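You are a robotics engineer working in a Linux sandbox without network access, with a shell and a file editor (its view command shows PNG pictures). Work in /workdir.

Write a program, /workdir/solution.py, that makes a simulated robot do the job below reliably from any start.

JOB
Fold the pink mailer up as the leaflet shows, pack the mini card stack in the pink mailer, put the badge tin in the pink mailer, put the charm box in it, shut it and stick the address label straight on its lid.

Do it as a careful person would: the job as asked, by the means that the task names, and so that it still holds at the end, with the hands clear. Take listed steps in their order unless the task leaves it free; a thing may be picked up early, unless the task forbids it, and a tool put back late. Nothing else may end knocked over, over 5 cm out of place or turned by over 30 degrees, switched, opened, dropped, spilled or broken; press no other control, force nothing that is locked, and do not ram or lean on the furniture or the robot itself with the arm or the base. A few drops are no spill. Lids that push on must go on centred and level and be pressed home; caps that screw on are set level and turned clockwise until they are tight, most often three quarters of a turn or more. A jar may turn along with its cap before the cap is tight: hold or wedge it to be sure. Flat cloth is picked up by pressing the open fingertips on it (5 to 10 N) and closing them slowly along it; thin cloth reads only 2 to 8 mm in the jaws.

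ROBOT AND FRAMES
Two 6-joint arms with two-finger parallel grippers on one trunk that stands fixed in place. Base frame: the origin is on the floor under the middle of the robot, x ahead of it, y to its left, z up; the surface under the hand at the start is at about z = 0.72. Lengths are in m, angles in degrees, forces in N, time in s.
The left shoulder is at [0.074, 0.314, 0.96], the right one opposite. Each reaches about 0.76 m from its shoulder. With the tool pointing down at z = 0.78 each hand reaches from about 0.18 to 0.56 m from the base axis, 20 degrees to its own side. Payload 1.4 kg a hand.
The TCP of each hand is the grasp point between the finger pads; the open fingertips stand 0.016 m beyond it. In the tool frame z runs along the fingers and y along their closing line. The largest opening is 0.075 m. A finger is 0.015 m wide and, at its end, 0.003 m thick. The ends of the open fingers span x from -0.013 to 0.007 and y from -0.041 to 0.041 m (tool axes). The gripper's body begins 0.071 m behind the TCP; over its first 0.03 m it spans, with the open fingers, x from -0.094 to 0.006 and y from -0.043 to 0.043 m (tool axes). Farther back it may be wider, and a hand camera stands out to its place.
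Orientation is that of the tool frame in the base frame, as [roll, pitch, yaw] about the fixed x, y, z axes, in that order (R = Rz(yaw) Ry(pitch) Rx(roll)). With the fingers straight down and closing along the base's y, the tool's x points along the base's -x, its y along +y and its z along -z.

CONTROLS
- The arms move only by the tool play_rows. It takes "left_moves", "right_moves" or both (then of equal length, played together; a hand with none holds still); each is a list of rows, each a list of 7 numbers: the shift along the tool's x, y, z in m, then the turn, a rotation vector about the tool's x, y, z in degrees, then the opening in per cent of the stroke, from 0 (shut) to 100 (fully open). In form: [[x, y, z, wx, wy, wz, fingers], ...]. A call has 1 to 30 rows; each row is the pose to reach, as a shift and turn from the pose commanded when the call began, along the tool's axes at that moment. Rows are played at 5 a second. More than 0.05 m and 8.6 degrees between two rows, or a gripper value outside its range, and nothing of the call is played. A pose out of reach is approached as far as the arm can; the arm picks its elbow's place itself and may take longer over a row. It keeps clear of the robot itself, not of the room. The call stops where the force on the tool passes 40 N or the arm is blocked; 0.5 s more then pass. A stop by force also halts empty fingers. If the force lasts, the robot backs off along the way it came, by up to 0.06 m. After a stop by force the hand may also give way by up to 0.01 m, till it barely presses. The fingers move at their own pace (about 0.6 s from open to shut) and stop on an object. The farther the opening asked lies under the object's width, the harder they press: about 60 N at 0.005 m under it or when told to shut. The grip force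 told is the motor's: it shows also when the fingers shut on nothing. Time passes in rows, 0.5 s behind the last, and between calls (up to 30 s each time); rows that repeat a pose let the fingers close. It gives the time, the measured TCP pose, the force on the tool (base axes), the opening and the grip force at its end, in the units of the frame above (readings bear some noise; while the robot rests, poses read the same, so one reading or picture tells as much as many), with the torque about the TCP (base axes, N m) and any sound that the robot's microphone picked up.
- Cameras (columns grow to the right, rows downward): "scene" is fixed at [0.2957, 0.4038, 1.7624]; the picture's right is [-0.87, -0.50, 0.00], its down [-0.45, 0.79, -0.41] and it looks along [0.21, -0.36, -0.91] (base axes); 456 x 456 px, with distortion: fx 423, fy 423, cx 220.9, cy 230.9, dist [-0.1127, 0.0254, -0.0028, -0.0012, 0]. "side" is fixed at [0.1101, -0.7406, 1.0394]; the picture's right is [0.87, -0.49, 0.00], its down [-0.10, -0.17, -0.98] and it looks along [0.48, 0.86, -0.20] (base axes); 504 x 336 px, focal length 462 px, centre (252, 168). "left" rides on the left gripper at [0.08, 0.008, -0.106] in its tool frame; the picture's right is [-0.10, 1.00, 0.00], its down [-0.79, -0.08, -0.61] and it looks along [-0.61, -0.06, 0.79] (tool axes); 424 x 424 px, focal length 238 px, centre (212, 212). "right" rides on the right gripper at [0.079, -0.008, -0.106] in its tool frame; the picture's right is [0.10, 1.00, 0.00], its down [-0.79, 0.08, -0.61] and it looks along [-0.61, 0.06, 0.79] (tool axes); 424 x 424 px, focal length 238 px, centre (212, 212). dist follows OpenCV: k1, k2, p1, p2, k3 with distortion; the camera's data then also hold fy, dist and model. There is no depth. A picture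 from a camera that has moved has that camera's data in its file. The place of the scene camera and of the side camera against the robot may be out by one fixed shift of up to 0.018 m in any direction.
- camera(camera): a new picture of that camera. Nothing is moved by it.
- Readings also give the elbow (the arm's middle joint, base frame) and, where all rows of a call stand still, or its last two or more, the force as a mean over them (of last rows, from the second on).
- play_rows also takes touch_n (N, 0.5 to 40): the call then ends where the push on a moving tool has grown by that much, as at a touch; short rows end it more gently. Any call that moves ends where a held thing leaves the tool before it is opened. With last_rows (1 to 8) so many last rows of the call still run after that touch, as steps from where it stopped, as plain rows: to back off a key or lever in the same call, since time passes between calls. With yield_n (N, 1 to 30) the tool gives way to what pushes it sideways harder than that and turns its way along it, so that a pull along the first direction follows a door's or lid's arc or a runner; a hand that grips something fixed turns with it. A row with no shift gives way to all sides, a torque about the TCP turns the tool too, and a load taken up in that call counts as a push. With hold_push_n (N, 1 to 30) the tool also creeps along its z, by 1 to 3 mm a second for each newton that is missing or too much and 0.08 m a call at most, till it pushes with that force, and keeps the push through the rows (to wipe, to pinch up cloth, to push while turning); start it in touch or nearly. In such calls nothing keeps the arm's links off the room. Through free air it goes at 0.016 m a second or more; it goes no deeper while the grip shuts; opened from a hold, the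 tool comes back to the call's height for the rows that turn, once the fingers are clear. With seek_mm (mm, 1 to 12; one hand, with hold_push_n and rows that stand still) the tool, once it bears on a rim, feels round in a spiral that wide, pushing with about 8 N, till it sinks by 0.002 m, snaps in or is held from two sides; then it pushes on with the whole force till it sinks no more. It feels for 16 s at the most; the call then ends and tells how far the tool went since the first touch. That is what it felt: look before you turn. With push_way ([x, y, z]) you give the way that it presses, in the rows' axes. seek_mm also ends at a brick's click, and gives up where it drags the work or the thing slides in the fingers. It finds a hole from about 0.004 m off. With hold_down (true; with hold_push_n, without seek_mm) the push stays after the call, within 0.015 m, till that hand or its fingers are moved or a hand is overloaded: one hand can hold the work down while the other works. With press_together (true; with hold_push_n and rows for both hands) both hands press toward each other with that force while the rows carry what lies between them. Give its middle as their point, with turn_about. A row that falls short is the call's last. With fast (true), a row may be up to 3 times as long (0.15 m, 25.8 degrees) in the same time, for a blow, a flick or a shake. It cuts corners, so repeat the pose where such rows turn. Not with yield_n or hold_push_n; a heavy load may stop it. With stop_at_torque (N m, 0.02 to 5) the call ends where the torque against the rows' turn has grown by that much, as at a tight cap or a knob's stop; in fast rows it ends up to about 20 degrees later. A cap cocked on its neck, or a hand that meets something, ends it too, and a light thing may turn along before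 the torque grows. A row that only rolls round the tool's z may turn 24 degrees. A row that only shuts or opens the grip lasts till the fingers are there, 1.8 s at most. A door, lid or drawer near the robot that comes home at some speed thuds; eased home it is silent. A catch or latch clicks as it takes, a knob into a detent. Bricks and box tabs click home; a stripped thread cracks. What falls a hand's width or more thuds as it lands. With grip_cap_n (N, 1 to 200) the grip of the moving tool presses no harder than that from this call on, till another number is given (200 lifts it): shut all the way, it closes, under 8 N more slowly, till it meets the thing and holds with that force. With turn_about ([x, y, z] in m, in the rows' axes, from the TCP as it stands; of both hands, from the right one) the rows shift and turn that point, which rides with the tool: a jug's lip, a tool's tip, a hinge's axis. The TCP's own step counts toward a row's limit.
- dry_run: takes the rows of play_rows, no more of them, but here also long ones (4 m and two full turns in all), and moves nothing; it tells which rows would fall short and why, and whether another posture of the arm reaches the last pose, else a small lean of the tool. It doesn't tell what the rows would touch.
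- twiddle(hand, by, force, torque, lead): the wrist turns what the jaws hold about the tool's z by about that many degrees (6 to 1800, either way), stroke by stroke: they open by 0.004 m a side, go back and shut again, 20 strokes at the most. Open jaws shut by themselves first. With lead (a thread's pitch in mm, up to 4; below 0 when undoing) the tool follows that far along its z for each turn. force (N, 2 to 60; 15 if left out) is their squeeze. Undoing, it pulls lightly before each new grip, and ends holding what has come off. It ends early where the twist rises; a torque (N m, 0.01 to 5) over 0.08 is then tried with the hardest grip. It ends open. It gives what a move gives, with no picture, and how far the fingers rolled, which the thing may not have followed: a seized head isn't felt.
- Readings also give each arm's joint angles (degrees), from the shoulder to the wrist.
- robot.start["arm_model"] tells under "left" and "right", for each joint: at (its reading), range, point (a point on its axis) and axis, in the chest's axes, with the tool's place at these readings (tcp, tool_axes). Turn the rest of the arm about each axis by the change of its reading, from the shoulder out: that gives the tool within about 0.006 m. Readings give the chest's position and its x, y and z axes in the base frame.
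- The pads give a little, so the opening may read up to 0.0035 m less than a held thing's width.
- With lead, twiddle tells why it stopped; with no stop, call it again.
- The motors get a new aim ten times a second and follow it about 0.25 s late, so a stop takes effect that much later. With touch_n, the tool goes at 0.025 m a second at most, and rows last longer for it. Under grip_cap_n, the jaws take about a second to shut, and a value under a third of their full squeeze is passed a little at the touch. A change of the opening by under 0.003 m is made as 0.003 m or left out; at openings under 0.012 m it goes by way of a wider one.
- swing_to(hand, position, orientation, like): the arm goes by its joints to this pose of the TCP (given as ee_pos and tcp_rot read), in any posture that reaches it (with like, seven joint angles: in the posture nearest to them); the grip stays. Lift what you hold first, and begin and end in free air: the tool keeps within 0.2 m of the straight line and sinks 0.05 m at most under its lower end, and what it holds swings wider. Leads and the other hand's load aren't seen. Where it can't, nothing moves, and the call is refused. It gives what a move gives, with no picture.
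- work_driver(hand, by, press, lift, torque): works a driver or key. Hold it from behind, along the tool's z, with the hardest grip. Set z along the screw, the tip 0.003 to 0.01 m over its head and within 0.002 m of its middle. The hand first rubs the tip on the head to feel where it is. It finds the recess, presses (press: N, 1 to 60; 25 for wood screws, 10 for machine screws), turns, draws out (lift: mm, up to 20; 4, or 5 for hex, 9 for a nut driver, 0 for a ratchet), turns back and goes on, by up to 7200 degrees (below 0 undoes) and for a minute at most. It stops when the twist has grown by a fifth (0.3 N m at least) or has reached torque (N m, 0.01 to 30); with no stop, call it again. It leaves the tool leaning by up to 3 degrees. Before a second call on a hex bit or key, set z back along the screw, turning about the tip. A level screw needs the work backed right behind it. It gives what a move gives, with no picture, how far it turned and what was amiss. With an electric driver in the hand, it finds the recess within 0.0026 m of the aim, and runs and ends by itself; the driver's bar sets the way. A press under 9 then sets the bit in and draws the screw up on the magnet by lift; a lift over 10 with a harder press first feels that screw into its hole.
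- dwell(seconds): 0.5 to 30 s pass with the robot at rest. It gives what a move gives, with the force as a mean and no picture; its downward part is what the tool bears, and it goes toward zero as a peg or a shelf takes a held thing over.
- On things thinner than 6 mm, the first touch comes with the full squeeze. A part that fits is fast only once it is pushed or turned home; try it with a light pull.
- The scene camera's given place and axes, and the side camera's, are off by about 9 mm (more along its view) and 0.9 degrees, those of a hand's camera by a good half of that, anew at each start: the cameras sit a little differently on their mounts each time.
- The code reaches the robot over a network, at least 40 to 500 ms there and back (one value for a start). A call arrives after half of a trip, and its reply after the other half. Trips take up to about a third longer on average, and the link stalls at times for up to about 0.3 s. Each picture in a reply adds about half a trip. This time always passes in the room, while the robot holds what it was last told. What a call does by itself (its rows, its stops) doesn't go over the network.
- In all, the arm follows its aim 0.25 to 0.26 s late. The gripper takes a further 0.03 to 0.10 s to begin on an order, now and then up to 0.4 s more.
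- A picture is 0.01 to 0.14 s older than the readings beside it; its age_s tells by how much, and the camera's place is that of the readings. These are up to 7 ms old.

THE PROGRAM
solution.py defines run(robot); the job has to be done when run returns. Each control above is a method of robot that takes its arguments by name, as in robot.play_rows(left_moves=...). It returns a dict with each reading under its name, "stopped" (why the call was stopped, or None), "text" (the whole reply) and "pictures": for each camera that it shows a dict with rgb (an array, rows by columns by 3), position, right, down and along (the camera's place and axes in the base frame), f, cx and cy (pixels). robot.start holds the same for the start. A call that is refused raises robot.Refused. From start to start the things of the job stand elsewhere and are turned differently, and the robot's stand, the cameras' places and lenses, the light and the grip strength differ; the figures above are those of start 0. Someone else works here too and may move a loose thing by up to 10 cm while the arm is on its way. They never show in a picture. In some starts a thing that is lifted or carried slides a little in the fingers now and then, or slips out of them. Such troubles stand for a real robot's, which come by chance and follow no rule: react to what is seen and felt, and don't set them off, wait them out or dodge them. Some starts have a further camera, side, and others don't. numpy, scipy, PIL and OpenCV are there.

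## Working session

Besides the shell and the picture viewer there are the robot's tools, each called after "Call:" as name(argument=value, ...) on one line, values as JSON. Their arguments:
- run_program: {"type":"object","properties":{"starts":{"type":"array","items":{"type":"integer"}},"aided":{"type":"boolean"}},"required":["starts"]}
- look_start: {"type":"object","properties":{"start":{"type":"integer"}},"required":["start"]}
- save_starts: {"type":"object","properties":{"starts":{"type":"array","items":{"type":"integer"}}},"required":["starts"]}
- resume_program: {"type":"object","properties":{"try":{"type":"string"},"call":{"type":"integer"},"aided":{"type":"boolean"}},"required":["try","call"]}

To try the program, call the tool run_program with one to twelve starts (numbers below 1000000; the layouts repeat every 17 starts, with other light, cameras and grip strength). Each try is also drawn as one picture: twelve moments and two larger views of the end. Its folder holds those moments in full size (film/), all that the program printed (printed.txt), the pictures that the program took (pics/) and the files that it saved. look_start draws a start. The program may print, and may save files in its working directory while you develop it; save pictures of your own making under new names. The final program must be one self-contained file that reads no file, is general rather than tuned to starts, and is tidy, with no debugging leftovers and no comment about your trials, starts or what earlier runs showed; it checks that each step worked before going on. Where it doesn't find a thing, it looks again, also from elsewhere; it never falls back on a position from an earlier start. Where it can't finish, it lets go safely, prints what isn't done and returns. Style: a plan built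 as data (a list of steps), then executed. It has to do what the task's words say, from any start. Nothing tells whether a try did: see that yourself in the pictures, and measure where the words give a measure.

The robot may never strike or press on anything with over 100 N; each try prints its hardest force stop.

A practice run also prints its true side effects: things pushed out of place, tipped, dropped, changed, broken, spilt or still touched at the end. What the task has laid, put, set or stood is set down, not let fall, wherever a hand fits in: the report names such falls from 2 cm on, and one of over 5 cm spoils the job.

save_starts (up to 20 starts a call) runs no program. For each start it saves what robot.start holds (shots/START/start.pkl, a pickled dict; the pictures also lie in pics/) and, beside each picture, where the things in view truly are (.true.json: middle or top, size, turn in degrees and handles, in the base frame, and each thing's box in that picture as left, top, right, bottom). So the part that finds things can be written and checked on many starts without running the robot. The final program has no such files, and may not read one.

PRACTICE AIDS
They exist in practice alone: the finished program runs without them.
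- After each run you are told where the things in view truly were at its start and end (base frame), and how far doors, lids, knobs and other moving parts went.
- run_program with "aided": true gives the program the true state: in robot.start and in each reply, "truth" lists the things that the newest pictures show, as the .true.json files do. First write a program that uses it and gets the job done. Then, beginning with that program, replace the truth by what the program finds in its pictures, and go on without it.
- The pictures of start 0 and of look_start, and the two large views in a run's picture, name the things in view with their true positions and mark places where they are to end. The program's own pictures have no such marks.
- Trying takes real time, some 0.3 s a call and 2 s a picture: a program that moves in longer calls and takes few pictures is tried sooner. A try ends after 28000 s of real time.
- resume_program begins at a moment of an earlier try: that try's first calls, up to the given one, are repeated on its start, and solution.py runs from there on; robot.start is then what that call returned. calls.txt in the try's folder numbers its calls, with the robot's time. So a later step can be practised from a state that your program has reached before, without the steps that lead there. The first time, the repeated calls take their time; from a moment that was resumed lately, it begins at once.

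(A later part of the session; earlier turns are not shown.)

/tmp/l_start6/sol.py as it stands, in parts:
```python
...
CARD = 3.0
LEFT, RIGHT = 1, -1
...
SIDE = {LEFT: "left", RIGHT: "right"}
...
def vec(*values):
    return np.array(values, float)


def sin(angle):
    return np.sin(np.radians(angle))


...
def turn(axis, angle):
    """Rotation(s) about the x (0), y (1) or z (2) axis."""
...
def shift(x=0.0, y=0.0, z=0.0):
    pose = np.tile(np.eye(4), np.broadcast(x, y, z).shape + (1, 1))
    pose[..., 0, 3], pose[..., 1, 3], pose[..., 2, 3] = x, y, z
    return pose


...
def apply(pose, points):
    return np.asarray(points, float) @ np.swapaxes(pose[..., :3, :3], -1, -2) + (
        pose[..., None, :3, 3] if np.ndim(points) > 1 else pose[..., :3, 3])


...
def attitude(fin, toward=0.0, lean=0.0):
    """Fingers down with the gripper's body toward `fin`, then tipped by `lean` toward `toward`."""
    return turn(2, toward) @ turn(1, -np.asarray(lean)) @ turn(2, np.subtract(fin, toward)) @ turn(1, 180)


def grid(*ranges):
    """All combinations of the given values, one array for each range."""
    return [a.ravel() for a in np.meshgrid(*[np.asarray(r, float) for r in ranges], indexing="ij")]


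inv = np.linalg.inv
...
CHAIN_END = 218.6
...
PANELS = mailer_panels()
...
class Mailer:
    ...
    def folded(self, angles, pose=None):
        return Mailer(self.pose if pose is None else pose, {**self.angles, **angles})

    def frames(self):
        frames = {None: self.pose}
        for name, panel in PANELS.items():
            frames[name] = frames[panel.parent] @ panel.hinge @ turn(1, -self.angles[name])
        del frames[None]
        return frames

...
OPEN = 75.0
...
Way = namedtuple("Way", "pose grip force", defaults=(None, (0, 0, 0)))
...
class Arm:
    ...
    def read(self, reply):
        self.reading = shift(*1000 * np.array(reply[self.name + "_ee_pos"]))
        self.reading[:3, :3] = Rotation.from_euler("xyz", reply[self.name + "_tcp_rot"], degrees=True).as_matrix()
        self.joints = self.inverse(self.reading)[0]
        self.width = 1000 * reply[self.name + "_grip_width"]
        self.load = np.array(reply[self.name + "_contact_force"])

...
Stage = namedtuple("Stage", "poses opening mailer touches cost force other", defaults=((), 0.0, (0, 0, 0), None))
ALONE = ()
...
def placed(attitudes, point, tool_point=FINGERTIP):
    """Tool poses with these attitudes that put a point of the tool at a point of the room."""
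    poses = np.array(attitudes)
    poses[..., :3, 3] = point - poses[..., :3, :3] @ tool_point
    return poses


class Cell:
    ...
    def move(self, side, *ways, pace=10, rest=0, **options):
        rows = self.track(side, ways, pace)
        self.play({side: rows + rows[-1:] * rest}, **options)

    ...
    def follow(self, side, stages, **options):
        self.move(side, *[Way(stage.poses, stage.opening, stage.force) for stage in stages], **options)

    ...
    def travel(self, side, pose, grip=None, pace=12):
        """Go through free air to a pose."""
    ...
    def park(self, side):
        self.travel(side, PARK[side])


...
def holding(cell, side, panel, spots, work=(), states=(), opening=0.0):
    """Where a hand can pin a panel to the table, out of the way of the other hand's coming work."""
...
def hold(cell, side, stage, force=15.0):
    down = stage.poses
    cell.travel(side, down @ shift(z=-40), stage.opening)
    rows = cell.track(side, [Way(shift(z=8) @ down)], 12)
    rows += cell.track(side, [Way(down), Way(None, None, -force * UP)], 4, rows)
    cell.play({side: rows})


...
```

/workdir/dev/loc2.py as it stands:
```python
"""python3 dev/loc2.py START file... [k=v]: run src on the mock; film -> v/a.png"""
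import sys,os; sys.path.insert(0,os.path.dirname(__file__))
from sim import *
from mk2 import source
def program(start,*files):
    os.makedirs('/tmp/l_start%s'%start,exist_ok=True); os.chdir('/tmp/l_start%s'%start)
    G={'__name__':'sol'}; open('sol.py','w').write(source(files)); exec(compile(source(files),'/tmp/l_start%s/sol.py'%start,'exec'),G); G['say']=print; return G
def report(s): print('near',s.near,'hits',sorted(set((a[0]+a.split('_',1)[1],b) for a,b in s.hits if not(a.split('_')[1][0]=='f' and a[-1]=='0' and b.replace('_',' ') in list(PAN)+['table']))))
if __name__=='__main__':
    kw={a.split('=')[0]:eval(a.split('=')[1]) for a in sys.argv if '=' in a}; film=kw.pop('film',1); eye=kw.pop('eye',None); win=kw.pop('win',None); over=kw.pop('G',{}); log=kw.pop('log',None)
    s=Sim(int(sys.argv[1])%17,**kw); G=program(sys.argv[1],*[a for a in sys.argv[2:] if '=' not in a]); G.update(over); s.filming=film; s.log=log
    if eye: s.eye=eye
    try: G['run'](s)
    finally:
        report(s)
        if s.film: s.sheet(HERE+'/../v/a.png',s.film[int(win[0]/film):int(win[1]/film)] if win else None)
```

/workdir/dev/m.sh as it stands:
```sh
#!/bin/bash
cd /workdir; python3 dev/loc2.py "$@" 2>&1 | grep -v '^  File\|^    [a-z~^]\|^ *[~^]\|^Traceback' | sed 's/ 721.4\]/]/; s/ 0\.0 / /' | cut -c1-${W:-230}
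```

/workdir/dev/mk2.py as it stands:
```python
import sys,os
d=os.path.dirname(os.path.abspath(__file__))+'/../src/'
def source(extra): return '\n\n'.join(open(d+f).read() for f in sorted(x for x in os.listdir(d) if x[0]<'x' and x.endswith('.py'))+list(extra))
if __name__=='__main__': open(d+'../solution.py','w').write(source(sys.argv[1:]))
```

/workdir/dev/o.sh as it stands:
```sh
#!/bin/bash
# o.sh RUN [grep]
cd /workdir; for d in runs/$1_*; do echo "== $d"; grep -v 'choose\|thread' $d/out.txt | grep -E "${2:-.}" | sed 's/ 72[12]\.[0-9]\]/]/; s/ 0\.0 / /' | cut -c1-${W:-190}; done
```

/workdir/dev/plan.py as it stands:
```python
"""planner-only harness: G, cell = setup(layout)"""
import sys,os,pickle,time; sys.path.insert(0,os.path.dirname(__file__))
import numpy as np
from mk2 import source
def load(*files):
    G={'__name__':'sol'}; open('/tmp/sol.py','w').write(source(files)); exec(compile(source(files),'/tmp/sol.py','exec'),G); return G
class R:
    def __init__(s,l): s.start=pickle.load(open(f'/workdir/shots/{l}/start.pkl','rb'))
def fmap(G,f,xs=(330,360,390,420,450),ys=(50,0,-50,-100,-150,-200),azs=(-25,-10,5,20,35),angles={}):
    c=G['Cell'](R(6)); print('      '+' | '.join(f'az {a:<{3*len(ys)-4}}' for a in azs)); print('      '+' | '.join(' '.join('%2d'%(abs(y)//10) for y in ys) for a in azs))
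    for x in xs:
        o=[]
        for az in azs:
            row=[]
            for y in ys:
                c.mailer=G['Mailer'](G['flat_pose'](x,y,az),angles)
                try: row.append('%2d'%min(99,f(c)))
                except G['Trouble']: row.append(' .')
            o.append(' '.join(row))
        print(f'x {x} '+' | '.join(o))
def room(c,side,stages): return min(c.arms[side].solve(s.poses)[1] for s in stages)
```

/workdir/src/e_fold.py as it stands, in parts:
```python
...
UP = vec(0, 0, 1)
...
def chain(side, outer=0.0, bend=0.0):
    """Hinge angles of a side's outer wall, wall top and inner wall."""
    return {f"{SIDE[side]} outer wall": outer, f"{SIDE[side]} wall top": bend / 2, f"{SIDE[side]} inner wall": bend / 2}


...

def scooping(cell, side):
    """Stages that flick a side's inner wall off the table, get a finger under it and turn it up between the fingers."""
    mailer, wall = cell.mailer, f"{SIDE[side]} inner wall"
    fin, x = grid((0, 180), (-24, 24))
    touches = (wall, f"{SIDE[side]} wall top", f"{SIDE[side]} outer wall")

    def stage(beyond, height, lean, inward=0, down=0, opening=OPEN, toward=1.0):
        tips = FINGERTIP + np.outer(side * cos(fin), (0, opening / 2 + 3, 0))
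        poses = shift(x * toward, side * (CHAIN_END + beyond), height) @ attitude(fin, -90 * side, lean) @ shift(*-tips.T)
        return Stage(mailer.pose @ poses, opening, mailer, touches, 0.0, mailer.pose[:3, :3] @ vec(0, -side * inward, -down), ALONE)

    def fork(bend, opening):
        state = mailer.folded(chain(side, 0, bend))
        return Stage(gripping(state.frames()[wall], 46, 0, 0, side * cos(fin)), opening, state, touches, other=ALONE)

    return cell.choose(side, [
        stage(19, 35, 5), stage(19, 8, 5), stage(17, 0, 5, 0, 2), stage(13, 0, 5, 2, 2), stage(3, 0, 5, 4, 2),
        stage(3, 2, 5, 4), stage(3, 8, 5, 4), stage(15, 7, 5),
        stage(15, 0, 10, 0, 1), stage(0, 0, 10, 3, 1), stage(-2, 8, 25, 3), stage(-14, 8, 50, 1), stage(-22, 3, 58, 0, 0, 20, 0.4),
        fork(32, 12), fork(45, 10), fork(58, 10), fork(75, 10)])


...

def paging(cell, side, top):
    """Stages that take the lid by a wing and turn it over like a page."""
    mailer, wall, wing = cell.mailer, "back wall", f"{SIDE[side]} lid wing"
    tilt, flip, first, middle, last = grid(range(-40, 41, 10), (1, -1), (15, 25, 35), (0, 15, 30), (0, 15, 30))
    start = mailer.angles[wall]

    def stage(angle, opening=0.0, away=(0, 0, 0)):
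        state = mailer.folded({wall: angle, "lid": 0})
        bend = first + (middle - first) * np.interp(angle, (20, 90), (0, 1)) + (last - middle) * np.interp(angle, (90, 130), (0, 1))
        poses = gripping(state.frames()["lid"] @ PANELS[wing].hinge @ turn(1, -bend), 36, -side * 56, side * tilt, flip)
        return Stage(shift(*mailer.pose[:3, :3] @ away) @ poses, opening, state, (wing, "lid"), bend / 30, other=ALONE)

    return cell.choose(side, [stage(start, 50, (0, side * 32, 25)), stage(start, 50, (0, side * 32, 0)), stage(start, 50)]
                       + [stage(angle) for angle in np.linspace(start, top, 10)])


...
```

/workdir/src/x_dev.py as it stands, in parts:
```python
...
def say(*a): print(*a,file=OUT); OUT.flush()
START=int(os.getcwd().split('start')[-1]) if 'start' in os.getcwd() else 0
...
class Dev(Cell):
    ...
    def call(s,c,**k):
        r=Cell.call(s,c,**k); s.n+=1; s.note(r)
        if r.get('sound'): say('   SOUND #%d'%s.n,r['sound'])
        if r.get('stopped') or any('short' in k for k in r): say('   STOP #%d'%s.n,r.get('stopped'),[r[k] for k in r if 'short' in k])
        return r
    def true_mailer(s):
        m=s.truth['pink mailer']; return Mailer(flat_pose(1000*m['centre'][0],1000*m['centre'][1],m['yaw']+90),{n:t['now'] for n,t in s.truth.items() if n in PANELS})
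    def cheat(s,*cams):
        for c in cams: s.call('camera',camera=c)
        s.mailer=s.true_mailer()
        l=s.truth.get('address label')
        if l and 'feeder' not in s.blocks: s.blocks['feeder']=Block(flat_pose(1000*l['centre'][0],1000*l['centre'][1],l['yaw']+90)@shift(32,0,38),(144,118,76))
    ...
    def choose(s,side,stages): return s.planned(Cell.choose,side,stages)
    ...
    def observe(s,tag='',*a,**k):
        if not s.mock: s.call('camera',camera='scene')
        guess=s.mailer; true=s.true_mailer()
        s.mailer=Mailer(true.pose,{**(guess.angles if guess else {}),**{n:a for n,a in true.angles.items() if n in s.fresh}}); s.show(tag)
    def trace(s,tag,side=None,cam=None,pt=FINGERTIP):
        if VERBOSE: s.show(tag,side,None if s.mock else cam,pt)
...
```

```bash
cd /workdir
cat > src/y3.py <<'E'
def height(c):
    t=c.truth; a=np.cumsum([t['left '+n]['now'] for n in('outer wall','wall top','inner wall')]); return sin(a)@vec(63,7,60.4)
def run(robot):
    c=Dev(robot); c.cheat(); globals()['VERBOSE']=0
    c.park(LEFT); hold(c,RIGHT,holding(c,RIGHT,'base',[(0,-25)],opening=60),20); c.observe('held')
    C=[('x',l,P,v) for l in(-8,-3,2,7) for P in(3,7) for v in(3,10)]+[('p',l,P,v) for l in(-5,0,5,12,20) for P in(3,7) for v in(3,10)]
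    k=(START//17)%4; E=CHAIN_END; last=None
    for i,(face,lean,P,v) in enumerate(C[9*k:9*k+9]):
        B=c.mailer.pose; X=-28
        def w(y,z,fi=0,fd=0):
            if face=='x': return Way(B@placed(attitude(88,90,-lean),vec(X,E+y,z),vec(6,0,16)),0,B[:3,:3]@vec(0,-fi,-fd))
            return Way(B@placed(attitude(0,-90,lean),vec(X,E+y,z+max(0,-lean)*.2),vec(1,4,16)),0,B[:3,:3]@vec(0,-fi,-fd))._replace(pose=B@placed(attitude(0,-90,lean),vec(X,E+y,z),vec(1,OPEN/2,16)),grip=OPEN) if lean>3 else Way(B@placed(attitude(0,-90,lean),vec(X-50,E+y,z),vec(1,0,16)),0)
        if face=='p' and lean<=3: continue
        if face!=last: c.travel(LEFT,w(12,30).pose,w(0,0).grip); last=face
        c.move(LEFT,w(12,20),w(12,6),pace=12); c.move(LEFT,w(10,0,0,2),w(6,0,2,2),w(-1,0,2+P,2),pace=4,rest=1)
        a=c.arms[LEFT]; pt=vec(6,0,16) if face=='x' else vec(1,OPEN/2,16); p0=apply(inv(B)@a.pose,pt)-(0,E,0)
        c.move(LEFT,w(-1,1,P+1),w(-3,15,P+1),pace=v); c.call('camera',camera='left'); h=height(c); p1=apply(inv(B)@a.pose,pt)-(0,E,0)
        c.move(LEFT,w(10,15),w(10,25),w(-15,25),w(-15,10),pace=12); c.move(LEFT,w(-15,3,0,3),w(-15,20),pace=5); c.call('camera',camera='left')
        say(face,lean,P,v,'in',p0[1:],'top',p1[1:],'h %.1f'%h,'after %.1f'%height(c)); c.mailer=c.true_mailer().folded({n:0 for n in PANELS})
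E
sed -i "s/C=\[('x',l,P,v) for l in(-8,-3,2,7) for P in(3,7) for v in(3,10)\]+\[('p',l,P,v) for l in(-5,0,5,12,20)/C=[('x',l,P,v) for l in(-12,-7,-2,3,8) for P in(3,7) for v in(3,10)]+[('p',l,P,v) for l in(4,9,15,24)/" src/y3.py
dev/m.sh 23 x_dev.py y3.py film=0; dev/m.sh 57 x_dev.py y3.py film=0 | tail -4; python3 dev/mk2.py x_dev.py y3.py
```

```text
#3 t7 held | [379.   35. ] -8.0 
x -2 3 10 in [1.3 0.1] top [-0.2 15. ] h 14.8 after -0.0
x -2 7 3 in [1.3 0.2] top [-0.6 16. ] h 15.7 after 0.0
x -2 7 10 in [1.  0.1] top [-0.8 15.9] h 16.0 after 0.2
x 3 3 3 in [0.9 0.6] top [-8.6 15.5] h 15.4 after 14.3
x 3 3 10 in [-8.5  0.9] top [-9.1 15.8] h 30.4 after 16.8
x 3 7 3 in [-20.1   2.5] top [-21.8  17.8] h 34.5 after 14.2
x 3 7 10 in [-20.    2.3] top [-21.7  17.6] h 32.2 after 15.0
x 8 3 3 in [-11.1   1.8] top [-12.2  16.4] h 31.1 after 14.7
x 8 3 10 in [-7.9  1.8] top [-11.5  16.3] h 31.0 after 14.7
near {'d': 0.1, 'who': ('left_cap1', 'beam'), 'call': 1} hits []
p 24 3 10 in [-11.7   1.3] top [-13.8  15.6] h 33.9 after 18.1
p 24 7 3 in [-20.7   1.7] top [-21.5  17.1] h 36.5 after 16.0
p 24 7 10 in [-20.7   1.7] top [-21.6  17.2] h 38.4 after 16.0
near {'d': 0.1, 'who': ('left_cap1', 'beam'), 'call': 1} hits []
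```

```bash
cd /workdir && sed -i 's/enumerate(C\[9\*k:9\*k+9\])/enumerate(sorted(C[9*k:9*k+9],key=lambda x:x[2]))/; s/w(-3,15,P+1)/w(-2,11,P+1)/; s/for P in(3,7)/for P in(2.5,6)/g' src/y3.py && python3 dev/mk2.py x_dev.py y3.py
```

```text
(no output)
```

Call:
run_program(starts=[68,6,23,40,57], aided=true)

```text
start 68: the program ran to its end; ended at 94 s after 67 calls; force stops 0; side effects: swap box is still touched; picture: runs/026_start68/film.png
truly, at the start (base frame, m): pink mailer middle [0.454, 0.009, 0.721], turned -91.0 degrees; mini card stack middle [0.682, 0.254, 0.734], turned -122.0 degrees; pink mailer inside top [0.458, 0.009, 0.723], turned -91.0 degrees; badge tin middle [0.597, 0.292, 0.734], turned -136.0 degrees; charm box middle [0.543, 0.369, 0.734], turned -131.0 degrees; address label middle [0.491, -0.324, 0.795], turned -122.0 degrees; pink mailer left front ear middle [0.374, 0.117, 0.721], turned to -0.0 degrees (shut 90.0, open 0.0); pink mailer left inner wall middle [0.456, 0.198, 0.721], turned to -0.0 degrees (shut 90.0, open 0.0); pink mailer left wall top middle [0.456, 0.164, 0.721], turned to -0.0 degrees (shut 90.0, open 0.0); pink mailer left outer wall middle [0.455, 0.129, 0.721], turned to -0.0 degrees (shut 90.0, open 0.0); pink mailer front wall middle [0.372, 0.01, 0.721], turned to 0.0 degrees (shut 90.0, open 0.0); pink mailer left back ear middle [0.537, 0.116, 0.721], turned to 0.0 degrees (shut 90.0, open 0.0); label feeder middle [0.528, -0.347, 0.757], turned -122.0 degrees; gift project board middle [0.615, 0.316, 0.723], turned -126.0 degrees; pink mailer back wall middle [0.538, 0.008, 0.721], turned to -0.0 degrees (shut 90.0, open 0.0); pink mailer right inner wall middle [0.453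, -0.18, 0.721], turned to -0.0 degrees (shut 90.0, open 0.0)
truly, at the end (base frame, m): pink mailer middle [0.454, 0.01, 0.721], turned -91.0 degrees; mini card stack middle [0.682, 0.254, 0.734], turned -122.0 degrees; pink mailer inside top [0.458, 0.01, 0.723], turned -91.0 degrees; badge tin middle [0.597, 0.292, 0.734], turned -136.0 degrees; charm box middle [0.543, 0.369, 0.734], turned -131.0 degrees; address label middle [0.491, -0.324, 0.795], turned -122.0 degrees; pink mailer left inner wall middle [0.456, 0.198, 0.722], turned to 0.1 degrees (shut 90.0, open 0.0); pink mailer left wall top middle [0.456, 0.165, 0.722], turned to -0.1 degrees (shut 90.0, open 0.0); pink mailer back wall middle [0.537, 0.009, 0.721], turned to 0.0 degrees (shut 90.0, open 0.0); pink mailer right outer wall middle [0.453, -0.11, 0.722], turned to 0.0 degrees (shut 90.0, open 0.0); pink mailer front wall middle [0.372, 0.011, 0.722], turned to 0.0 degrees (shut 90.0, open 0.0); pink mailer left outer wall middle [0.455, 0.13, 0.722], turned to 0.0 degrees (shut 90.0, open 0.0); pink mailer right back ear middle [0.535, -0.099, 0.722], turned to 0.0 degrees (shut 90.0, open 0.0); pink mailer right front ear middle [0.372, -0.097, 0.722], turned to 0.0 degrees (shut 90.0, open 0.0); pink mailer left front ear middle [0.374, 0.118, 0.722], turned to 0.0 degrees (shut 90.0, open 0.0); pink mailer left back ear middle [0.537, 0.116, 0.722], turned to 0.0 degrees (shut 90.0, open 0.0)
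truly, parts that move: pink mailer left front ear turns from 90 (shut) to 0 (open) degrees: -0 at the start, -0 to -0 on the way, 0 at the end; pink mailer left inner wall turns from 90 (shut) to 0 (open) degrees: -0 at the start, -0 to 3.9 on the way, 0.1 at the end; pink mailer left wall top turns from 90 (shut) to 0 (open) degrees: -0 at the start, -0.1 to 4 on the way, -0.1 at the end; pink mailer left outer wall turns from 90 (shut) to 0 (open) degrees: -0 at the start, -0 to 3 on the way, 0 at the end; pink mailer front wall turns from 90 (shut) to 0 (open) degrees: 0 at the start, 0 to 0 on the way, 0 at the end; pink mailer left back ear turns from 90 (shut) to 0 (open) degrees: 0 at the start, 0 to 0 on the way, 0 at the end; pink mailer back wall turns from 90 (shut) to 0 (open) degrees: -0 at the start, -0 to -0 on the way, 0 at the end; pink mailer right inner wall turns from 90 (shut) to 0 (open) degrees: -0 at the start, -0 to -0 on the way, -0 at the end

start 6: the program ran to its end; ended at 108 s after 67 calls; force stops 0; side effects: swap box is still touched; picture: runs/026_start6/film.png
truly, at the start (base frame, m): pink mailer middle [0.379, 0.035, 0.721], turned -98.0 degrees; mini card stack middle [0.535, 0.41, 0.734], turned 20.0 degrees; pink mailer inside top [0.383, 0.034, 0.723], turned -98.0 degrees; badge tin middle [0.579, 0.329, 0.734], turned 6.0 degrees; charm box middle [0.576, 0.234, 0.734], turned 11.0 degrees; address label middle [0.458, -0.385, 0.795], turned -66.0 degrees; pink mailer right front ear middle [0.284, -0.061, 0.721], turned to -0.0 degrees (shut 90.0, open 0.0); pink mailer front wall middle [0.297, 0.046, 0.721], turned to 0.0 degrees (shut 90.0, open 0.0); pink mailer right outer wall middle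 [0.363, -0.084, 0.721], turned to -0.0 degrees (shut 90.0, open 0.0); pink mailer right wall top middle [0.358, -0.118, 0.721], turned to -0.0 degrees (shut 90.0, open 0.0); pink mailer right inner wall middle [0.354, -0.152, 0.721], turned to -0.0 degrees (shut 90.0, open 0.0); pink mailer right back ear middle [0.445, -0.082, 0.721], turned to 0.0 degrees (shut 90.0, open 0.0); pink mailer back wall middle [0.461, 0.024, 0.721], turned to -0.0 degrees (shut 90.0, open 0.0); pink mailer left front ear middle [0.312, 0.152, 0.721], turned to -0.0 degrees (shut 90.0, open 0.0); pink mailer left outer wall middle [0.395, 0.154, 0.721], turned to -0.0 degrees (shut 90.0, open 0.0); pink mailer right lid wing middle [0.528, -0.086, 0.721], turned to 0.0 degrees (shut 90.0, open 0.0)
truly, at the end (base frame, m): pink mailer middle [0.379, 0.036, 0.721], turned -97.0 degrees; mini card stack middle [0.535, 0.41, 0.734], turned 20.0 degrees; pink mailer inside top [0.383, 0.035, 0.723], turned -97.0 degrees; badge tin middle [0.579, 0.329, 0.734], turned 6.0 degrees; charm box middle [0.576, 0.234, 0.734], turned 11.0 degrees; address label middle [0.458, -0.385, 0.795], turned -66.0 degrees; pink mailer left inner wall middle [0.403, 0.223, 0.722], turned to 0.1 degrees (shut 90.0, open 0.0); pink mailer left wall top middle [0.399, 0.189, 0.722], turned to -0.1 degrees (shut 90.0, open 0.0); pink mailer right outer wall middle [0.363, -0.083, 0.722], turned to 0.0 degrees (shut 90.0, open 0.0); pink mailer back wall middle [0.461, 0.025, 0.722], turned to 0.0 degrees (shut 90.0, open 0.0); pink mailer front wall middle [0.297, 0.046, 0.722], turned to 0.0 degrees (shut 90.0, open 0.0); pink mailer left outer wall middle [0.394, 0.155, 0.722], turned to 0.0 degrees (shut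 90.0, open 0.0); pink mailer right back ear middle [0.446, -0.081, 0.722], turned to 0.0 degrees (shut 90.0, open 0.0); pink mailer right front ear middle [0.284, -0.06, 0.722], turned to 0.0 degrees (shut 90.0, open 0.0); pink mailer right wall top middle [0.359, -0.118, 0.722], turned to -0.0 degrees (shut 90.0, open 0.0); pink mailer left front ear middle [0.312, 0.153, 0.722], turned to 0.0 degrees (shut 90.0, open 0.0)
truly, parts that move: pink mailer right front ear turns from 90 (shut) to 0 (open) degrees: -0 at the start, -0 to -0 on the way, 0 at the end; pink mailer front wall turns from 90 (shut) to 0 (open) degrees: 0 at the start, 0 to 0 on the way, 0 at the end; pink mailer right outer wall turns from 90 (shut) to 0 (open) degrees: -0 at the start, -0 to -0 on the way, 0 at the end; pink mailer right wall top turns from 90 (shut) to 0 (open) degrees: -0 at the start, -0 to -0 on the way, -0 at the end; pink mailer right inner wall turns from 90 (shut) to 0 (open) degrees: -0 at the start, -0 to -0 on the way, -0 at the end; pink mailer right back ear turns from 90 (shut) to 0 (open) degrees: 0 at the start, 0 to 0 on the way, 0 at the end; pink mailer back wall turns from 90 (shut) to 0 (open) degrees: -0 at the start, -0 to 0.1 on the way, 0 at the end; pink mailer left front ear turns from 90 (shut) to 0 (open) degrees: -0 at the start, -0 to -0 on the way, 0 at the end

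start 23: the program ran to its end; ended at 91 s after 67 calls; force stops 0; side effects: swap box is still touched; picture: runs/026_start23/film.png
truly, at the start (base frame, m): pink mailer middle [0.379, 0.035, 0.721], turned -98.0 degrees; mini card stack middle [0.535, 0.41, 0.734], turned 20.0 degrees; pink mailer inside top [0.383, 0.034, 0.723], turned -98.0 degrees; badge tin middle [0.579, 0.329, 0.734], turned 6.0 degrees; charm box middle [0.576, 0.234, 0.734], turned 11.0 degrees; address label middle [0.458, -0.385, 0.795], turned -66.0 degrees; pink mailer right front ear middle [0.284, -0.061, 0.721], turned to -0.0 degrees (shut 90.0, open 0.0); pink mailer front wall middle [0.297, 0.046, 0.721], turned to 0.0 degrees (shut 90.0, open 0.0); pink mailer right outer wall middle [0.363, -0.084, 0.721], turned to -0.0 degrees (shut 90.0, open 0.0); pink mailer right wall top middle [0.358, -0.118, 0.721], turned to -0.0 degrees (shut 90.0, open 0.0); pink mailer right inner wall middle [0.354, -0.152, 0.721], turned to -0.0 degrees (shut 90.0, open 0.0); pink mailer right back ear middle [0.445, -0.082, 0.721], turned to 0.0 degrees (shut 90.0, open 0.0); pink mailer back wall middle [0.461, 0.024, 0.721], turned to -0.0 degrees (shut 90.0, open 0.0); pink mailer left front ear middle [0.312, 0.152, 0.721], turned to -0.0 degrees (shut 90.0, open 0.0); pink mailer left outer wall middle [0.395, 0.154, 0.721], turned to -0.0 degrees (shut 90.0, open 0.0); pink mailer right lid wing middle [0.528, -0.086, 0.721], turned to 0.0 degrees (shut 90.0, open 0.0)
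truly, at the end (base frame, m): pink mailer middle [0.379, 0.036, 0.721], turned -97.0 degrees; mini card stack middle [0.535, 0.41, 0.734], turned 20.0 degrees; pink mailer inside top [0.383, 0.036, 0.723], turned -97.0 degrees; badge tin middle [0.579, 0.329, 0.734], turned 6.0 degrees; charm box middle [0.576, 0.234, 0.734], turned 11.0 degrees; address label middle [0.458, -0.385, 0.795], turned -66.0 degrees; pink mailer left inner wall middle [0.403, 0.224, 0.722], turned to 0.0 degrees (shut 90.0, open 0.0); pink mailer left wall top middle [0.399, 0.19, 0.722], turned to -0.0 degrees (shut 90.0, open 0.0); pink mailer right outer wall middle [0.363, -0.083, 0.722], turned to 0.0 degrees (shut 90.0, open 0.0); pink mailer back wall middle [0.461, 0.025, 0.721], turned to 0.0 degrees (shut 90.0, open 0.0); pink mailer front wall middle [0.297, 0.047, 0.722], turned to 0.0 degrees (shut 90.0, open 0.0); pink mailer left outer wall middle [0.394, 0.155, 0.722], turned to 0.0 degrees (shut 90.0, open 0.0); pink mailer right back ear middle [0.446, -0.081, 0.722], turned to 0.0 degrees (shut 90.0, open 0.0); pink mailer right front ear middle [0.284, -0.06, 0.722], turned to 0.0 degrees (shut 90.0, open 0.0); pink mailer right wall top middle [0.359, -0.117, 0.722], turned to -0.0 degrees (shut 90.0, open 0.0); pink mailer left front ear middle [0.312, 0.154, 0.722], turned to -0.0 degrees (shut 90.0, open 0.0)
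truly, parts that move: pink mailer right front ear turns from 90 (shut) to 0 (open) degrees: -0 at the start, -0 to -0 on the way, 0 at the end; pink mailer front wall turns from 90 (shut) to 0 (open) degrees: 0 at the start, 0 to 0 on the way, 0 at the end; pink mailer right outer wall turns from 90 (shut) to 0 (open) degrees: -0 at the start, -0 to -0 on the way, 0 at the end; pink mailer right wall top turns from 90 (shut) to 0 (open) degrees: -0 at the start, -0 to -0 on the way, -0 at the end; pink mailer right inner wall turns from 90 (shut) to 0 (open) degrees: -0 at the start, -0 to -0 on the way, -0 at the end; pink mailer right back ear turns from 90 (shut) to 0 (open) degrees: 0 at the start, 0 to 0 on the way, 0 at the end; pink mailer back wall turns from 90 (shut) to 0 (open) degrees: -0 at the start, -0 to -0 on the way, 0 at the end; pink mailer left front ear turns from 90 (shut) to 0 (open) degrees: -0 at the start, -0 to -0 on the way, -0 at the end

start 40: the program ran to its end; ended at 106 s after 69 calls; force stops 0; side effects: swap box is still touched; picture: runs/026_start40/film.png
truly, at the start (base frame, m): pink mailer middle [0.379, 0.035, 0.721], turned -98.0 degrees; mini card stack middle [0.535, 0.41, 0.734], turned 20.0 degrees; pink mailer inside top [0.383, 0.035, 0.723], turned -98.0 degrees; badge tin middle [0.579, 0.329, 0.734], turned 6.0 degrees; charm box middle [0.576, 0.234, 0.734], turned 11.0 degrees; address label middle [0.458, -0.384, 0.795], turned -66.0 degrees; pink mailer right front ear middle [0.284, -0.061, 0.721], turned to -0.0 degrees (shut 90.0, open 0.0); pink mailer front wall middle [0.297, 0.046, 0.721], turned to 0.0 degrees (shut 90.0, open 0.0); pink mailer right outer wall middle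 [0.363, -0.084, 0.721], turned to -0.0 degrees (shut 90.0, open 0.0); pink mailer right wall top middle [0.358, -0.118, 0.721], turned to -0.0 degrees (shut 90.0, open 0.0); pink mailer right inner wall middle [0.354, -0.152, 0.721], turned to -0.0 degrees (shut 90.0, open 0.0); pink mailer right back ear middle [0.445, -0.082, 0.721], turned to 0.0 degrees (shut 90.0, open 0.0); pink mailer back wall middle [0.461, 0.024, 0.721], turned to -0.0 degrees (shut 90.0, open 0.0); pink mailer left front ear middle [0.312, 0.153, 0.721], turned to -0.0 degrees (shut 90.0, open 0.0); pink mailer left outer wall middle [0.395, 0.154, 0.721], turned to -0.0 degrees (shut 90.0, open 0.0); pink mailer right lid wing middle [0.528, -0.086, 0.721], turned to 0.0 degrees (shut 90.0, open 0.0)
truly, at the end (base frame, m): pink mailer middle [0.379, 0.037, 0.721], turned -98.0 degrees; mini card stack middle [0.535, 0.41, 0.734], turned 20.0 degrees; pink mailer inside top [0.383, 0.036, 0.723], turned -98.0 degrees; badge tin middle [0.579, 0.329, 0.734], turned 6.0 degrees; charm box middle [0.576, 0.234, 0.734], turned 11.0 degrees; address label middle [0.458, -0.384, 0.795], turned -66.0 degrees; pink mailer left inner wall middle [0.404, 0.224, 0.722], turned to 0.0 degrees (shut 90.0, open 0.0); pink mailer left wall top middle [0.399, 0.19, 0.722], turned to -0.1 degrees (shut 90.0, open 0.0); pink mailer left outer wall middle [0.395, 0.155, 0.722], turned to 0.0 degrees (shut 90.0, open 0.0); pink mailer right outer wall middle [0.363, -0.082, 0.722], turned to 0.0 degrees (shut 90.0, open 0.0); pink mailer back wall middle [0.461, 0.026, 0.721], turned to 0.0 degrees (shut 90.0, open 0.0); pink mailer left front ear middle [0.312, 0.154, 0.722], turned to -0.0 degrees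 (shut 90.0, open 0.0); pink mailer front wall middle [0.297, 0.047, 0.722], turned to 0.0 degrees (shut 90.0, open 0.0); pink mailer right back ear middle [0.446, -0.081, 0.722], turned to 0.0 degrees (shut 90.0, open 0.0); pink mailer right front ear middle [0.284, -0.059, 0.722], turned to 0.0 degrees (shut 90.0, open 0.0); pink mailer right wall top middle [0.359, -0.117, 0.722], turned to -0.0 degrees (shut 90.0, open 0.0)
truly, parts that move: pink mailer right front ear turns from 90 (shut) to 0 (open) degrees: -0 at the start, -0 to -0 on the way, 0 at the end; pink mailer front wall turns from 90 (shut) to 0 (open) degrees: 0 at the start, 0 to 0 on the way, 0 at the end; pink mailer right outer wall turns from 90 (shut) to 0 (open) degrees: -0 at the start, -0 to -0 on the way, 0 at the end; pink mailer right wall top turns from 90 (shut) to 0 (open) degrees: -0 at the start, -0 to -0 on the way, -0 at the end; pink mailer right inner wall turns from 90 (shut) to 0 (open) degrees: -0 at the start, -0 to -0 on the way, -0 at the end; pink mailer right back ear turns from 90 (shut) to 0 (open) degrees: 0 at the start, 0 to 0 on the way, 0 at the end; pink mailer back wall turns from 90 (shut) to 0 (open) degrees: -0 at the start, -0 to -0 on the way, 0 at the end; pink mailer left front ear turns from 90 (shut) to 0 (open) degrees: -0 at the start, -0 to -0 on the way, -0 at the end

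start 57: the program ran to its end; ended at 93 s after 67 calls; force stops 0; side effects: swap box is still touched; picture: runs/026_start57/film.png
truly, at the start (base frame, m): pink mailer middle [0.379, 0.035, 0.721], turned -98.0 degrees; mini card stack middle [0.535, 0.41, 0.734], turned 20.0 degrees; pink mailer inside top [0.383, 0.035, 0.723], turned -98.0 degrees; badge tin middle [0.579, 0.329, 0.734], turned 6.0 degrees; charm box middle [0.576, 0.234, 0.734], turned 11.0 degrees; address label middle [0.458, -0.384, 0.795], turned -66.0 degrees; pink mailer right front ear middle [0.284, -0.061, 0.721], turned to -0.0 degrees (shut 90.0, open 0.0); pink mailer right outer wall middle [0.363, -0.084, 0.721], turned to -0.0 degrees (shut 90.0, open 0.0); pink mailer front wall middle [0.297, 0.046, 0.721], turned to 0.0 degrees (shut 90.0, open 0.0); pink mailer right wall top middle [0.358, -0.118, 0.721], turned to -0.0 degrees (shut 90.0, open 0.0); pink mailer right inner wall middle [0.354, -0.152, 0.721], turned to -0.0 degrees (shut 90.0, open 0.0); pink mailer right back ear middle [0.445, -0.082, 0.721], turned to 0.0 degrees (shut 90.0, open 0.0); pink mailer back wall middle [0.461, 0.024, 0.721], turned to -0.0 degrees (shut 90.0, open 0.0); pink mailer left front ear middle [0.312, 0.153, 0.721], turned to -0.0 degrees (shut 90.0, open 0.0); pink mailer left outer wall middle [0.395, 0.154, 0.721], turned to -0.0 degrees (shut 90.0, open 0.0); pink mailer right lid wing middle [0.528, -0.086, 0.721], turned to 0.0 degrees (shut 90.0, open 0.0)
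truly, at the end (base frame, m): pink mailer middle [0.379, 0.036, 0.721], turned -98.0 degrees; mini card stack middle [0.535, 0.41, 0.734], turned 20.0 degrees; pink mailer inside top [0.383, 0.036, 0.723], turned -98.0 degrees; badge tin middle [0.579, 0.329, 0.734], turned 6.0 degrees; charm box middle [0.576, 0.234, 0.734], turned 11.0 degrees; address label middle [0.458, -0.384, 0.795], turned -66.0 degrees; pink mailer left inner wall middle [0.404, 0.223, 0.722], turned to 0.0 degrees (shut 90.0, open 0.0); pink mailer left wall top middle [0.399, 0.19, 0.722], turned to -0.1 degrees (shut 90.0, open 0.0); pink mailer left outer wall middle [0.395, 0.155, 0.722], turned to 0.0 degrees (shut 90.0, open 0.0); pink mailer right outer wall middle [0.363, -0.083, 0.722], turned to 0.0 degrees (shut 90.0, open 0.0); pink mailer back wall middle [0.461, 0.025, 0.721], turned to 0.0 degrees (shut 90.0, open 0.0); pink mailer front wall middle [0.297, 0.047, 0.722], turned to -0.0 degrees (shut 90.0, open 0.0); pink mailer left front ear middle [0.312, 0.154, 0.722], turned to -0.0 degrees (shut 90.0, open 0.0); pink mailer right back ear middle [0.446, -0.081, 0.722], turned to 0.0 degrees (shut 90.0, open 0.0); pink mailer right front ear middle [0.284, -0.06, 0.722], turned to 0.0 degrees (shut 90.0, open 0.0); pink mailer right wall top middle [0.359, -0.117, 0.722], turned to -0.0 degrees (shut 90.0, open 0.0)
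truly, parts that move: pink mailer right front ear turns from 90 (shut) to 0 (open) degrees: -0 at the start, -0 to -0 on the way, 0 at the end; pink mailer right outer wall turns from 90 (shut) to 0 (open) degrees: -0 at the start, -0 to -0 on the way, 0 at the end; pink mailer front wall turns from 90 (shut) to 0 (open) degrees: 0 at the start, 0 to 0 on the way, -0 at the end; pink mailer right wall top turns from 90 (shut) to 0 (open) degrees: -0 at the start, -0 to -0 on the way, -0 at the end; pink mailer right inner wall turns from 90 (shut) to 0 (open) degrees: -0 at the start, -0 to -0 on the way, -0 at the end; pink mailer right back ear turns from 90 (shut) to 0 (open) degrees: 0 at the start, 0 to 0 on the way, 0 at the end; pink mailer back wall turns from 90 (shut) to 0 (open) degrees: -0 at the start, -0 to -0 on the way, 0 at the end; pink mailer left front ear turns from 90 (shut) to 0 (open) degrees: -0 at the start, -0 to -0 on the way, -0 at the end
```

```bash
cd /workdir; dev/o.sh 026 '^[xp] '
```

```text
== runs/026_start23
x -2 2.5 10 in [-2.4  0.6] top [-2.4  9. ] h 6.8 after -0.1
x 3 2.5 3 in [-2.2  1.3] top [-12.4  10.3] h 1.8 after 0.0
x 3 2.5 10 in [-1.7  1.3] top [-10.7  11.7] h 2.2 after 0.0
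x 8 2.5 3 in [-2.   1.8] top [-12.2  11.5] h after 0.0
x 8 2.5 10 in [-1.5  2. ] top [-10.4  10.8] h after 0.0
x -2 6 3 in [-3.8  0.8] top [-3.5  9. ] h 7.0 after -0.1
x -2 6 10 in [-3.5  0.7] top [-3.7  9.1] h 6.0 after -0.0
x 3 6 3 in [-3.2  1.5] top [-3.3  9.5] h 9.3 after 0.0
x 3 6 10 in [-2.6  1.4] top [-2.7  9.2] h 8.5 after 0.0
== runs/026_start40
p 4 2.5 3 in [-2.3 -1.5] top [-6.  10.4] h 10.2 after -0.1
p 4 2.5 10 in [-5.4 -1.4] top [-5.7  9.6] h 9.7 after 0.0
p 9 2.5 3 in [-2.5 -1.2] top [-6.6  9.2] h 3.4 after -0.1
p 9 2.5 10 in [-5.4 -1.3] top [-9.9  9.6] h 3.3 after -0.1
x 8 6 3 in [-2.7  2.2] top [-24.2  11.9] h -0.1 after 0.0
x 8 6 10 in [-2.7  2.2] top [-21.2  11.4] h after 0.0
p 4 6 3 in [-7.  -1.5] top [-6.7  9.9] h 10.1 after -0.1
p 4 6 10 in [-6.5 -1.3] top [-6.9  9.9] h 10.1 after 0.0
p 9 6 3 in [-6.5 -0.9] top [-6.4  8.9] h 8.8 after -0.1
== runs/026_start57
p 15 2.5 3 in [-4.4 -0.6] top [-11.9   9.9] h 1.9 after 0.0
p 15 2.5 10 in [-4.2 -0.7] top [-12.9  12.6] h 0.2 after 0.0
p 24 2.5 3 in [-2.6 -0.4] top [-13.   10.8] h after 0.0
p 24 2.5 10 in [-3.9 -0.2] top [-11.8  10.3] h after 0.0
p 9 6 10 in [-6.5 -1. ] top [-6.4 10. ] h 9.8 after 0.0
p 15 6 3 in [-6.  -0.3] top [-22.7  12.2] h 2.7 after 0.0
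p 15 6 10 in [-5.7 -0.8] top [-5.9  9.7] h 9.5 after -0.1
p 24 6 3 in [-4.4 -0.4] top [-22.8  11.3] h -0.1 after -0.1
p 24 6 10 in [-4.4 -0.2] top [-22.1  11.8] h -0.1 after -0.1
== runs/026_start6
x -12 2.5 3 in [7.7 0.4] top [-3.6 10.2] h 7.7 after 0.0
x -12 2.5 10 in [9.4 0.5] top [-3.6  9.5] h 7.2 after -0.1
x -7 2.5 3 in [-3.3  0.8] top [-3.4 10.1] h 9.0 after -0.0
x -7 2.5 10 in [-2.8  0.7] top [-3.3 10.1] h 8.0 after -0.1
x -2 2.5 3 in [-3.3  0.8] top [-12.3  10.1] h 3.3 after -0.1
x -12 6 3 in [-5.3  0.7] top [-5.4 10.6] h 8.2 after -0.0
x -12 6 10 in [-5.   0.7] top [-5.  10.3] h 8.2 after -0.1
x -7 6 3 in [-4.4  0.6] top [-4.8  9. ] h 7.3 after -0.0
x -7 6 10 in [-4.5  0.5] top [-4.6  9.7] h 7.6 after -0.0
== runs/026_start68
x -12 2.5 3 in [ 1.7 -1.6] top [1.2 9.4] h 10.8 after -0.0
x -12 2.5 10 in [ 2.1 -1.7] top [1.5 9.2] h 10.6 after -0.0
x -7 2.5 3 in [ 1.  -1.2] top [0.3 9.6] h 10.6 after -0.0
x -7 2.5 10 in [ 1.1 -0.9] top [ 0.5 10.1] h 11.0 after -0.0
x -2 2.5 3 in [ 0.4 -0.8] top [0.1 9. ] h 9.5 after -0.0
x -12 6 3 in [ 1.3 -1.5] top [ 0.4 10.3] h 11.8 after -0.0
x -12 6 10 in [ 1.6 -1.9] top [0.7 9.7] h 11.5 after -0.0
x -7 6 3 in [-0.1 -0.8] top [-1.   9.7] h 10.4 after -0.0
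x -7 6 10 in [-0.2 -1. ] top [-0.9 10. ] h 10.6 after -0.0
```

```bash
cd /workdir
python3 - <<'E'
s=open('/workdir/src/e_fold.py').read()
a=s.index("def scooping("); b=s.index("def paging(")
s=s[:a]+'''def prising(cell, side, panel, alongs, top, bent=None, faces=(0, 1, 2)):
    """Stages in which the side of the shut fingers presses on a lying panel's edge and takes it up by friction."""
    mailer, reach = cell.mailer, PANELS[panel].outline[:, 0].max()
    bent = bent or (lambda angle: {panel: angle})
    face, along, nod, share = grid(faces, alongs, range(-30, 31, 10), (0.4, 0.7, 1))
    face = face.astype(int)
    fin, lead, overhang = vec(0, 90, -90)[face], np.array([(6, 0, 16), (1, 3, 16), (1, -3, 16)], float)[face], vec(9, 0, 0)[face]
    corner = vec(3, 6, 6)[face] * np.abs(sin(nod))
    cost = np.abs(nod) / 10 + 4 * (1 - share) + (face > 0)

    def stage(angle, beyond, height=0.0, push=0.0, down=0.0):
        state = mailer.folded(bent(angle))
        frame = state.frames()[panel]
        poses = (frame @ shift(reach + beyond, along, height + corner - CARD / 2) @ turn(1, (1 - share) * angle - overhang)
                 @ turn(0, nod) @ attitude(fin) @ shift(*-lead.T))
        return Stage(poses, 0, state, tuple(bent(0)), cost / 4, -push * frame[:3, 0] - down * UP, ALONE)

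    return cell.choose(side, [stage(0, 13, 30), stage(0, 12, 6), stage(0, 10, 0, 0, 2), stage(0, 6, 0, 2, 2), stage(0, -1, 0, 9, 2)]
                       + [stage(angle, -1, 0, 8) for angle in np.linspace(1, top, 5)] + [stage(top, 14), stage(top, 14, 20)])


def prise(cell, side, work, seconds=2):
    cell.travel(side, work[0].poses, 0)
    cell.follow(side, work[1:2], pace=12)
    cell.follow(side, work[2:5], pace=4, rest=1)
    cell.trace("in", side)
    cell.follow(side, work[5:-2], pace=5, rest=5 * seconds)
    cell.trace("up", side, SIDE[side])
    cell.follow(side, work[-2:], pace=8)
    cell.trace("off", side, SIDE[side])


'''+s[b:]
open('/workdir/src/e_fold.py','w').write(s)
E
cat > src/y3.py <<'E'
def run(robot):
    c=Dev(robot); c.cheat(); S=RIGHT; F={6:(0,),23:(1,2),40:(0,),57:(1,2)}[START]; top={6:32,23:32,40:48,57:48}[START]
    jobs=[('front wall',(-50,-25,25,50),top,None),('right lid wing',(58,),top,None),('right inner wall',(-28,28),top+10,lambda a:chain(RIGHT,0,a))]
    c.park(LEFT); c.park(RIGHT)
    work=sum([prising(c,S,*j,faces=F)[::4] for j in jobs],[])
    hold(c,-S,holding(c,-S,'base',[(x,y) for x in(0,20) for y in(30,45,60)],work,opening=50),22); c.observe('held')
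    for j in jobs:
        c.mailer=c.true_mailer(); prise(c,S,prising(c,S,*j,faces=F))
    c.park(S); c.observe('end')
E
dev/m.sh 6 x_dev.py y3.py film=2;  dev/m.sh 57 x_dev.py y3.py film=0
```

```text
   NO WAY right
     0 reach 75 free 0 {'beam': -25}
     1 reach 75 free 0 {'beam': -24}
     2 reach 75 free 0 {'beam': -22}
     3 reach 75 free 0 {'beam': -18}
     4 reach 75 free 3 {'beam': -11}
     5 reach 75 free 7 {'beam': -10}
     6 reach 67 free 32 {}
     7 reach 45 free 35 {}
     8 reach 26 free 24 {}
     9 reach 19 free 19 {}
     10 reach 23 free 19 {}
     11 reach 18 free 17 {}
near {'d': 0.1, 'who': ('left_cap1', 'beam'), 'call': 1} hits []
                       + [stage(angle, -1, 0, 8) for angle in np.linspace(1, top, 5)] + [stage(top, 14), stage(top, 14, 20)])
sol.Trouble: no clear way for the right hand
   choose right 0.1s room 7 {} 90/90/0 90/180/34
   choose right 0.1s room 20 {} 0/0/30 5/-30/35
   choose right 0.1s room 6 {} 0/-0/0 0/-90/41
   NO WAY left
     0 reach 563 free 501 {}
     1 reach 852 free 811 {}
     2 reach 882 free 435 {}
     3 reach 882 free 418 {}
     4 reach 882 free 8 {'table': -6, 'other arm': -2, 'mailer': -3}
     5 reach 882 free 772 {}
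     6 reach 882 free 766 {}
     7 reach 882 free 711 {}
     8 reach 882 free 782 {}
     9 reach 882 free 782 {}
     10 reach 882 free 642 {}
near {'d': 0.1, 'who': ('left_cap1', 'beam'), 'call': 1} hits []
sol.Trouble: no clear way for the left hand
```

```bash
cd /workdir && sed -i 's/bent=None, faces=(0, 1, 2))/bent=None, faces=(0, 1, 2), shares=(0.4, 0.7, 1))/; s/range(-30, 31, 10), (0.4, 0.7, 1))/range(-30, 31, 10), shares)/' src/e_fold.py && cat > src/y3.py <<'E'
def run(robot):
    c=Dev(robot); c.cheat(); S=RIGHT; F={6:(0,),23:(1,2),40:(0,),57:(1,2)}[START]; top={6:32,23:32,40:48,57:48}[START]; sh={6:0,23:.4,40:.4,57:0}[START]
    jobs=[('front wall',(-50,-25,25,50),top,None,(1,2),(sh,)),('right lid wing',(58,),top,None,F,(sh+.3,)),('right inner wall',(-28,28),top+10,lambda a:chain(RIGHT,0,a),F,(sh+.3,))]
    c.park(LEFT); c.park(RIGHT)
    work=sum([prising(c,S,*j)[::4] for j in jobs],[])
    hold(c,-S,holding(c,-S,'base',[(x,y) for x in(0,20) for y in(30,45,60)],work,opening=50),22); c.observe('held')
    for j in jobs:
        c.mailer=c.true_mailer(); prise(c,S,prising(c,S,*j))
    c.park(S); c.observe('end')
E
dev/m.sh 23 x_dev.py y3.py film=0;  dev/m.sh 40 x_dev.py y3.py film=2 | tail -3; python3 dev/mk2.py x_dev.py y3.py
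```

```text
   choose right 0.1s room 18 {} 90/90/0 90/180/13
   choose right 0.1s room 23 {} 0/0/30 6/-33/37
   choose right 0.1s room 23 {} 0/-0/0 0/-90/29
   choose left 0.3s room 24 {} 45/-135/20
#4 t10 held | [379.   35. ] -8.0 
   choose right 0.1s room 18 {} 90/90/0 90/180/13
#7 t18 in tip[-117.7   24.5    0. ] err[-1.7 -0.5  0. ] F[-13.2  -8.9   4.1] w-0.3 | [379.   35. ] -8.0 
#8 t23 up tip[-109.9   24.5   30.5] err[-2.6 -0.5 -3. ] F[-12.9 -10.    4.6] w-0.2 | [379.1  35. ] -8.0 fw=28
#9 t24 off tip[-109.8   24.7   57.8] err[-0.3 -0.3 -0.6] F[-2.8 -1.8 -2.6] w-0.0 | [379.1  35. ] -8.0 fw=12
   choose right 0.1s room 22 {} 0/0/30 6/-33/37
near {'d': 0.0, 'who': ('left_f1_1', 'right_rail'), 'call': 7} hits []
sol.Trouble: no free path for the right hand
near {'d': 0.1, 'who': ('left_cap1', 'beam'), 'call': 1} hits []
                       + [stage(angle, -1, 0, 8) for angle in np.linspace(1, top, 5)] + [stage(top, 14), stage(top, 14, 20)])
sol.Trouble: no clear way for the right hand
```

```bash
cd /workdir && dev/m.sh 23 x_dev.py y3.py film=2 "eye=(-120,35,.8)" >/dev/null; python3 - <<'E'
import cv2
im=cv2.imread('/workdir/v/a.png'); cv2.imwrite('/workdir/v/a.png',im[270:810])
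E
```

```text
(no output)
```

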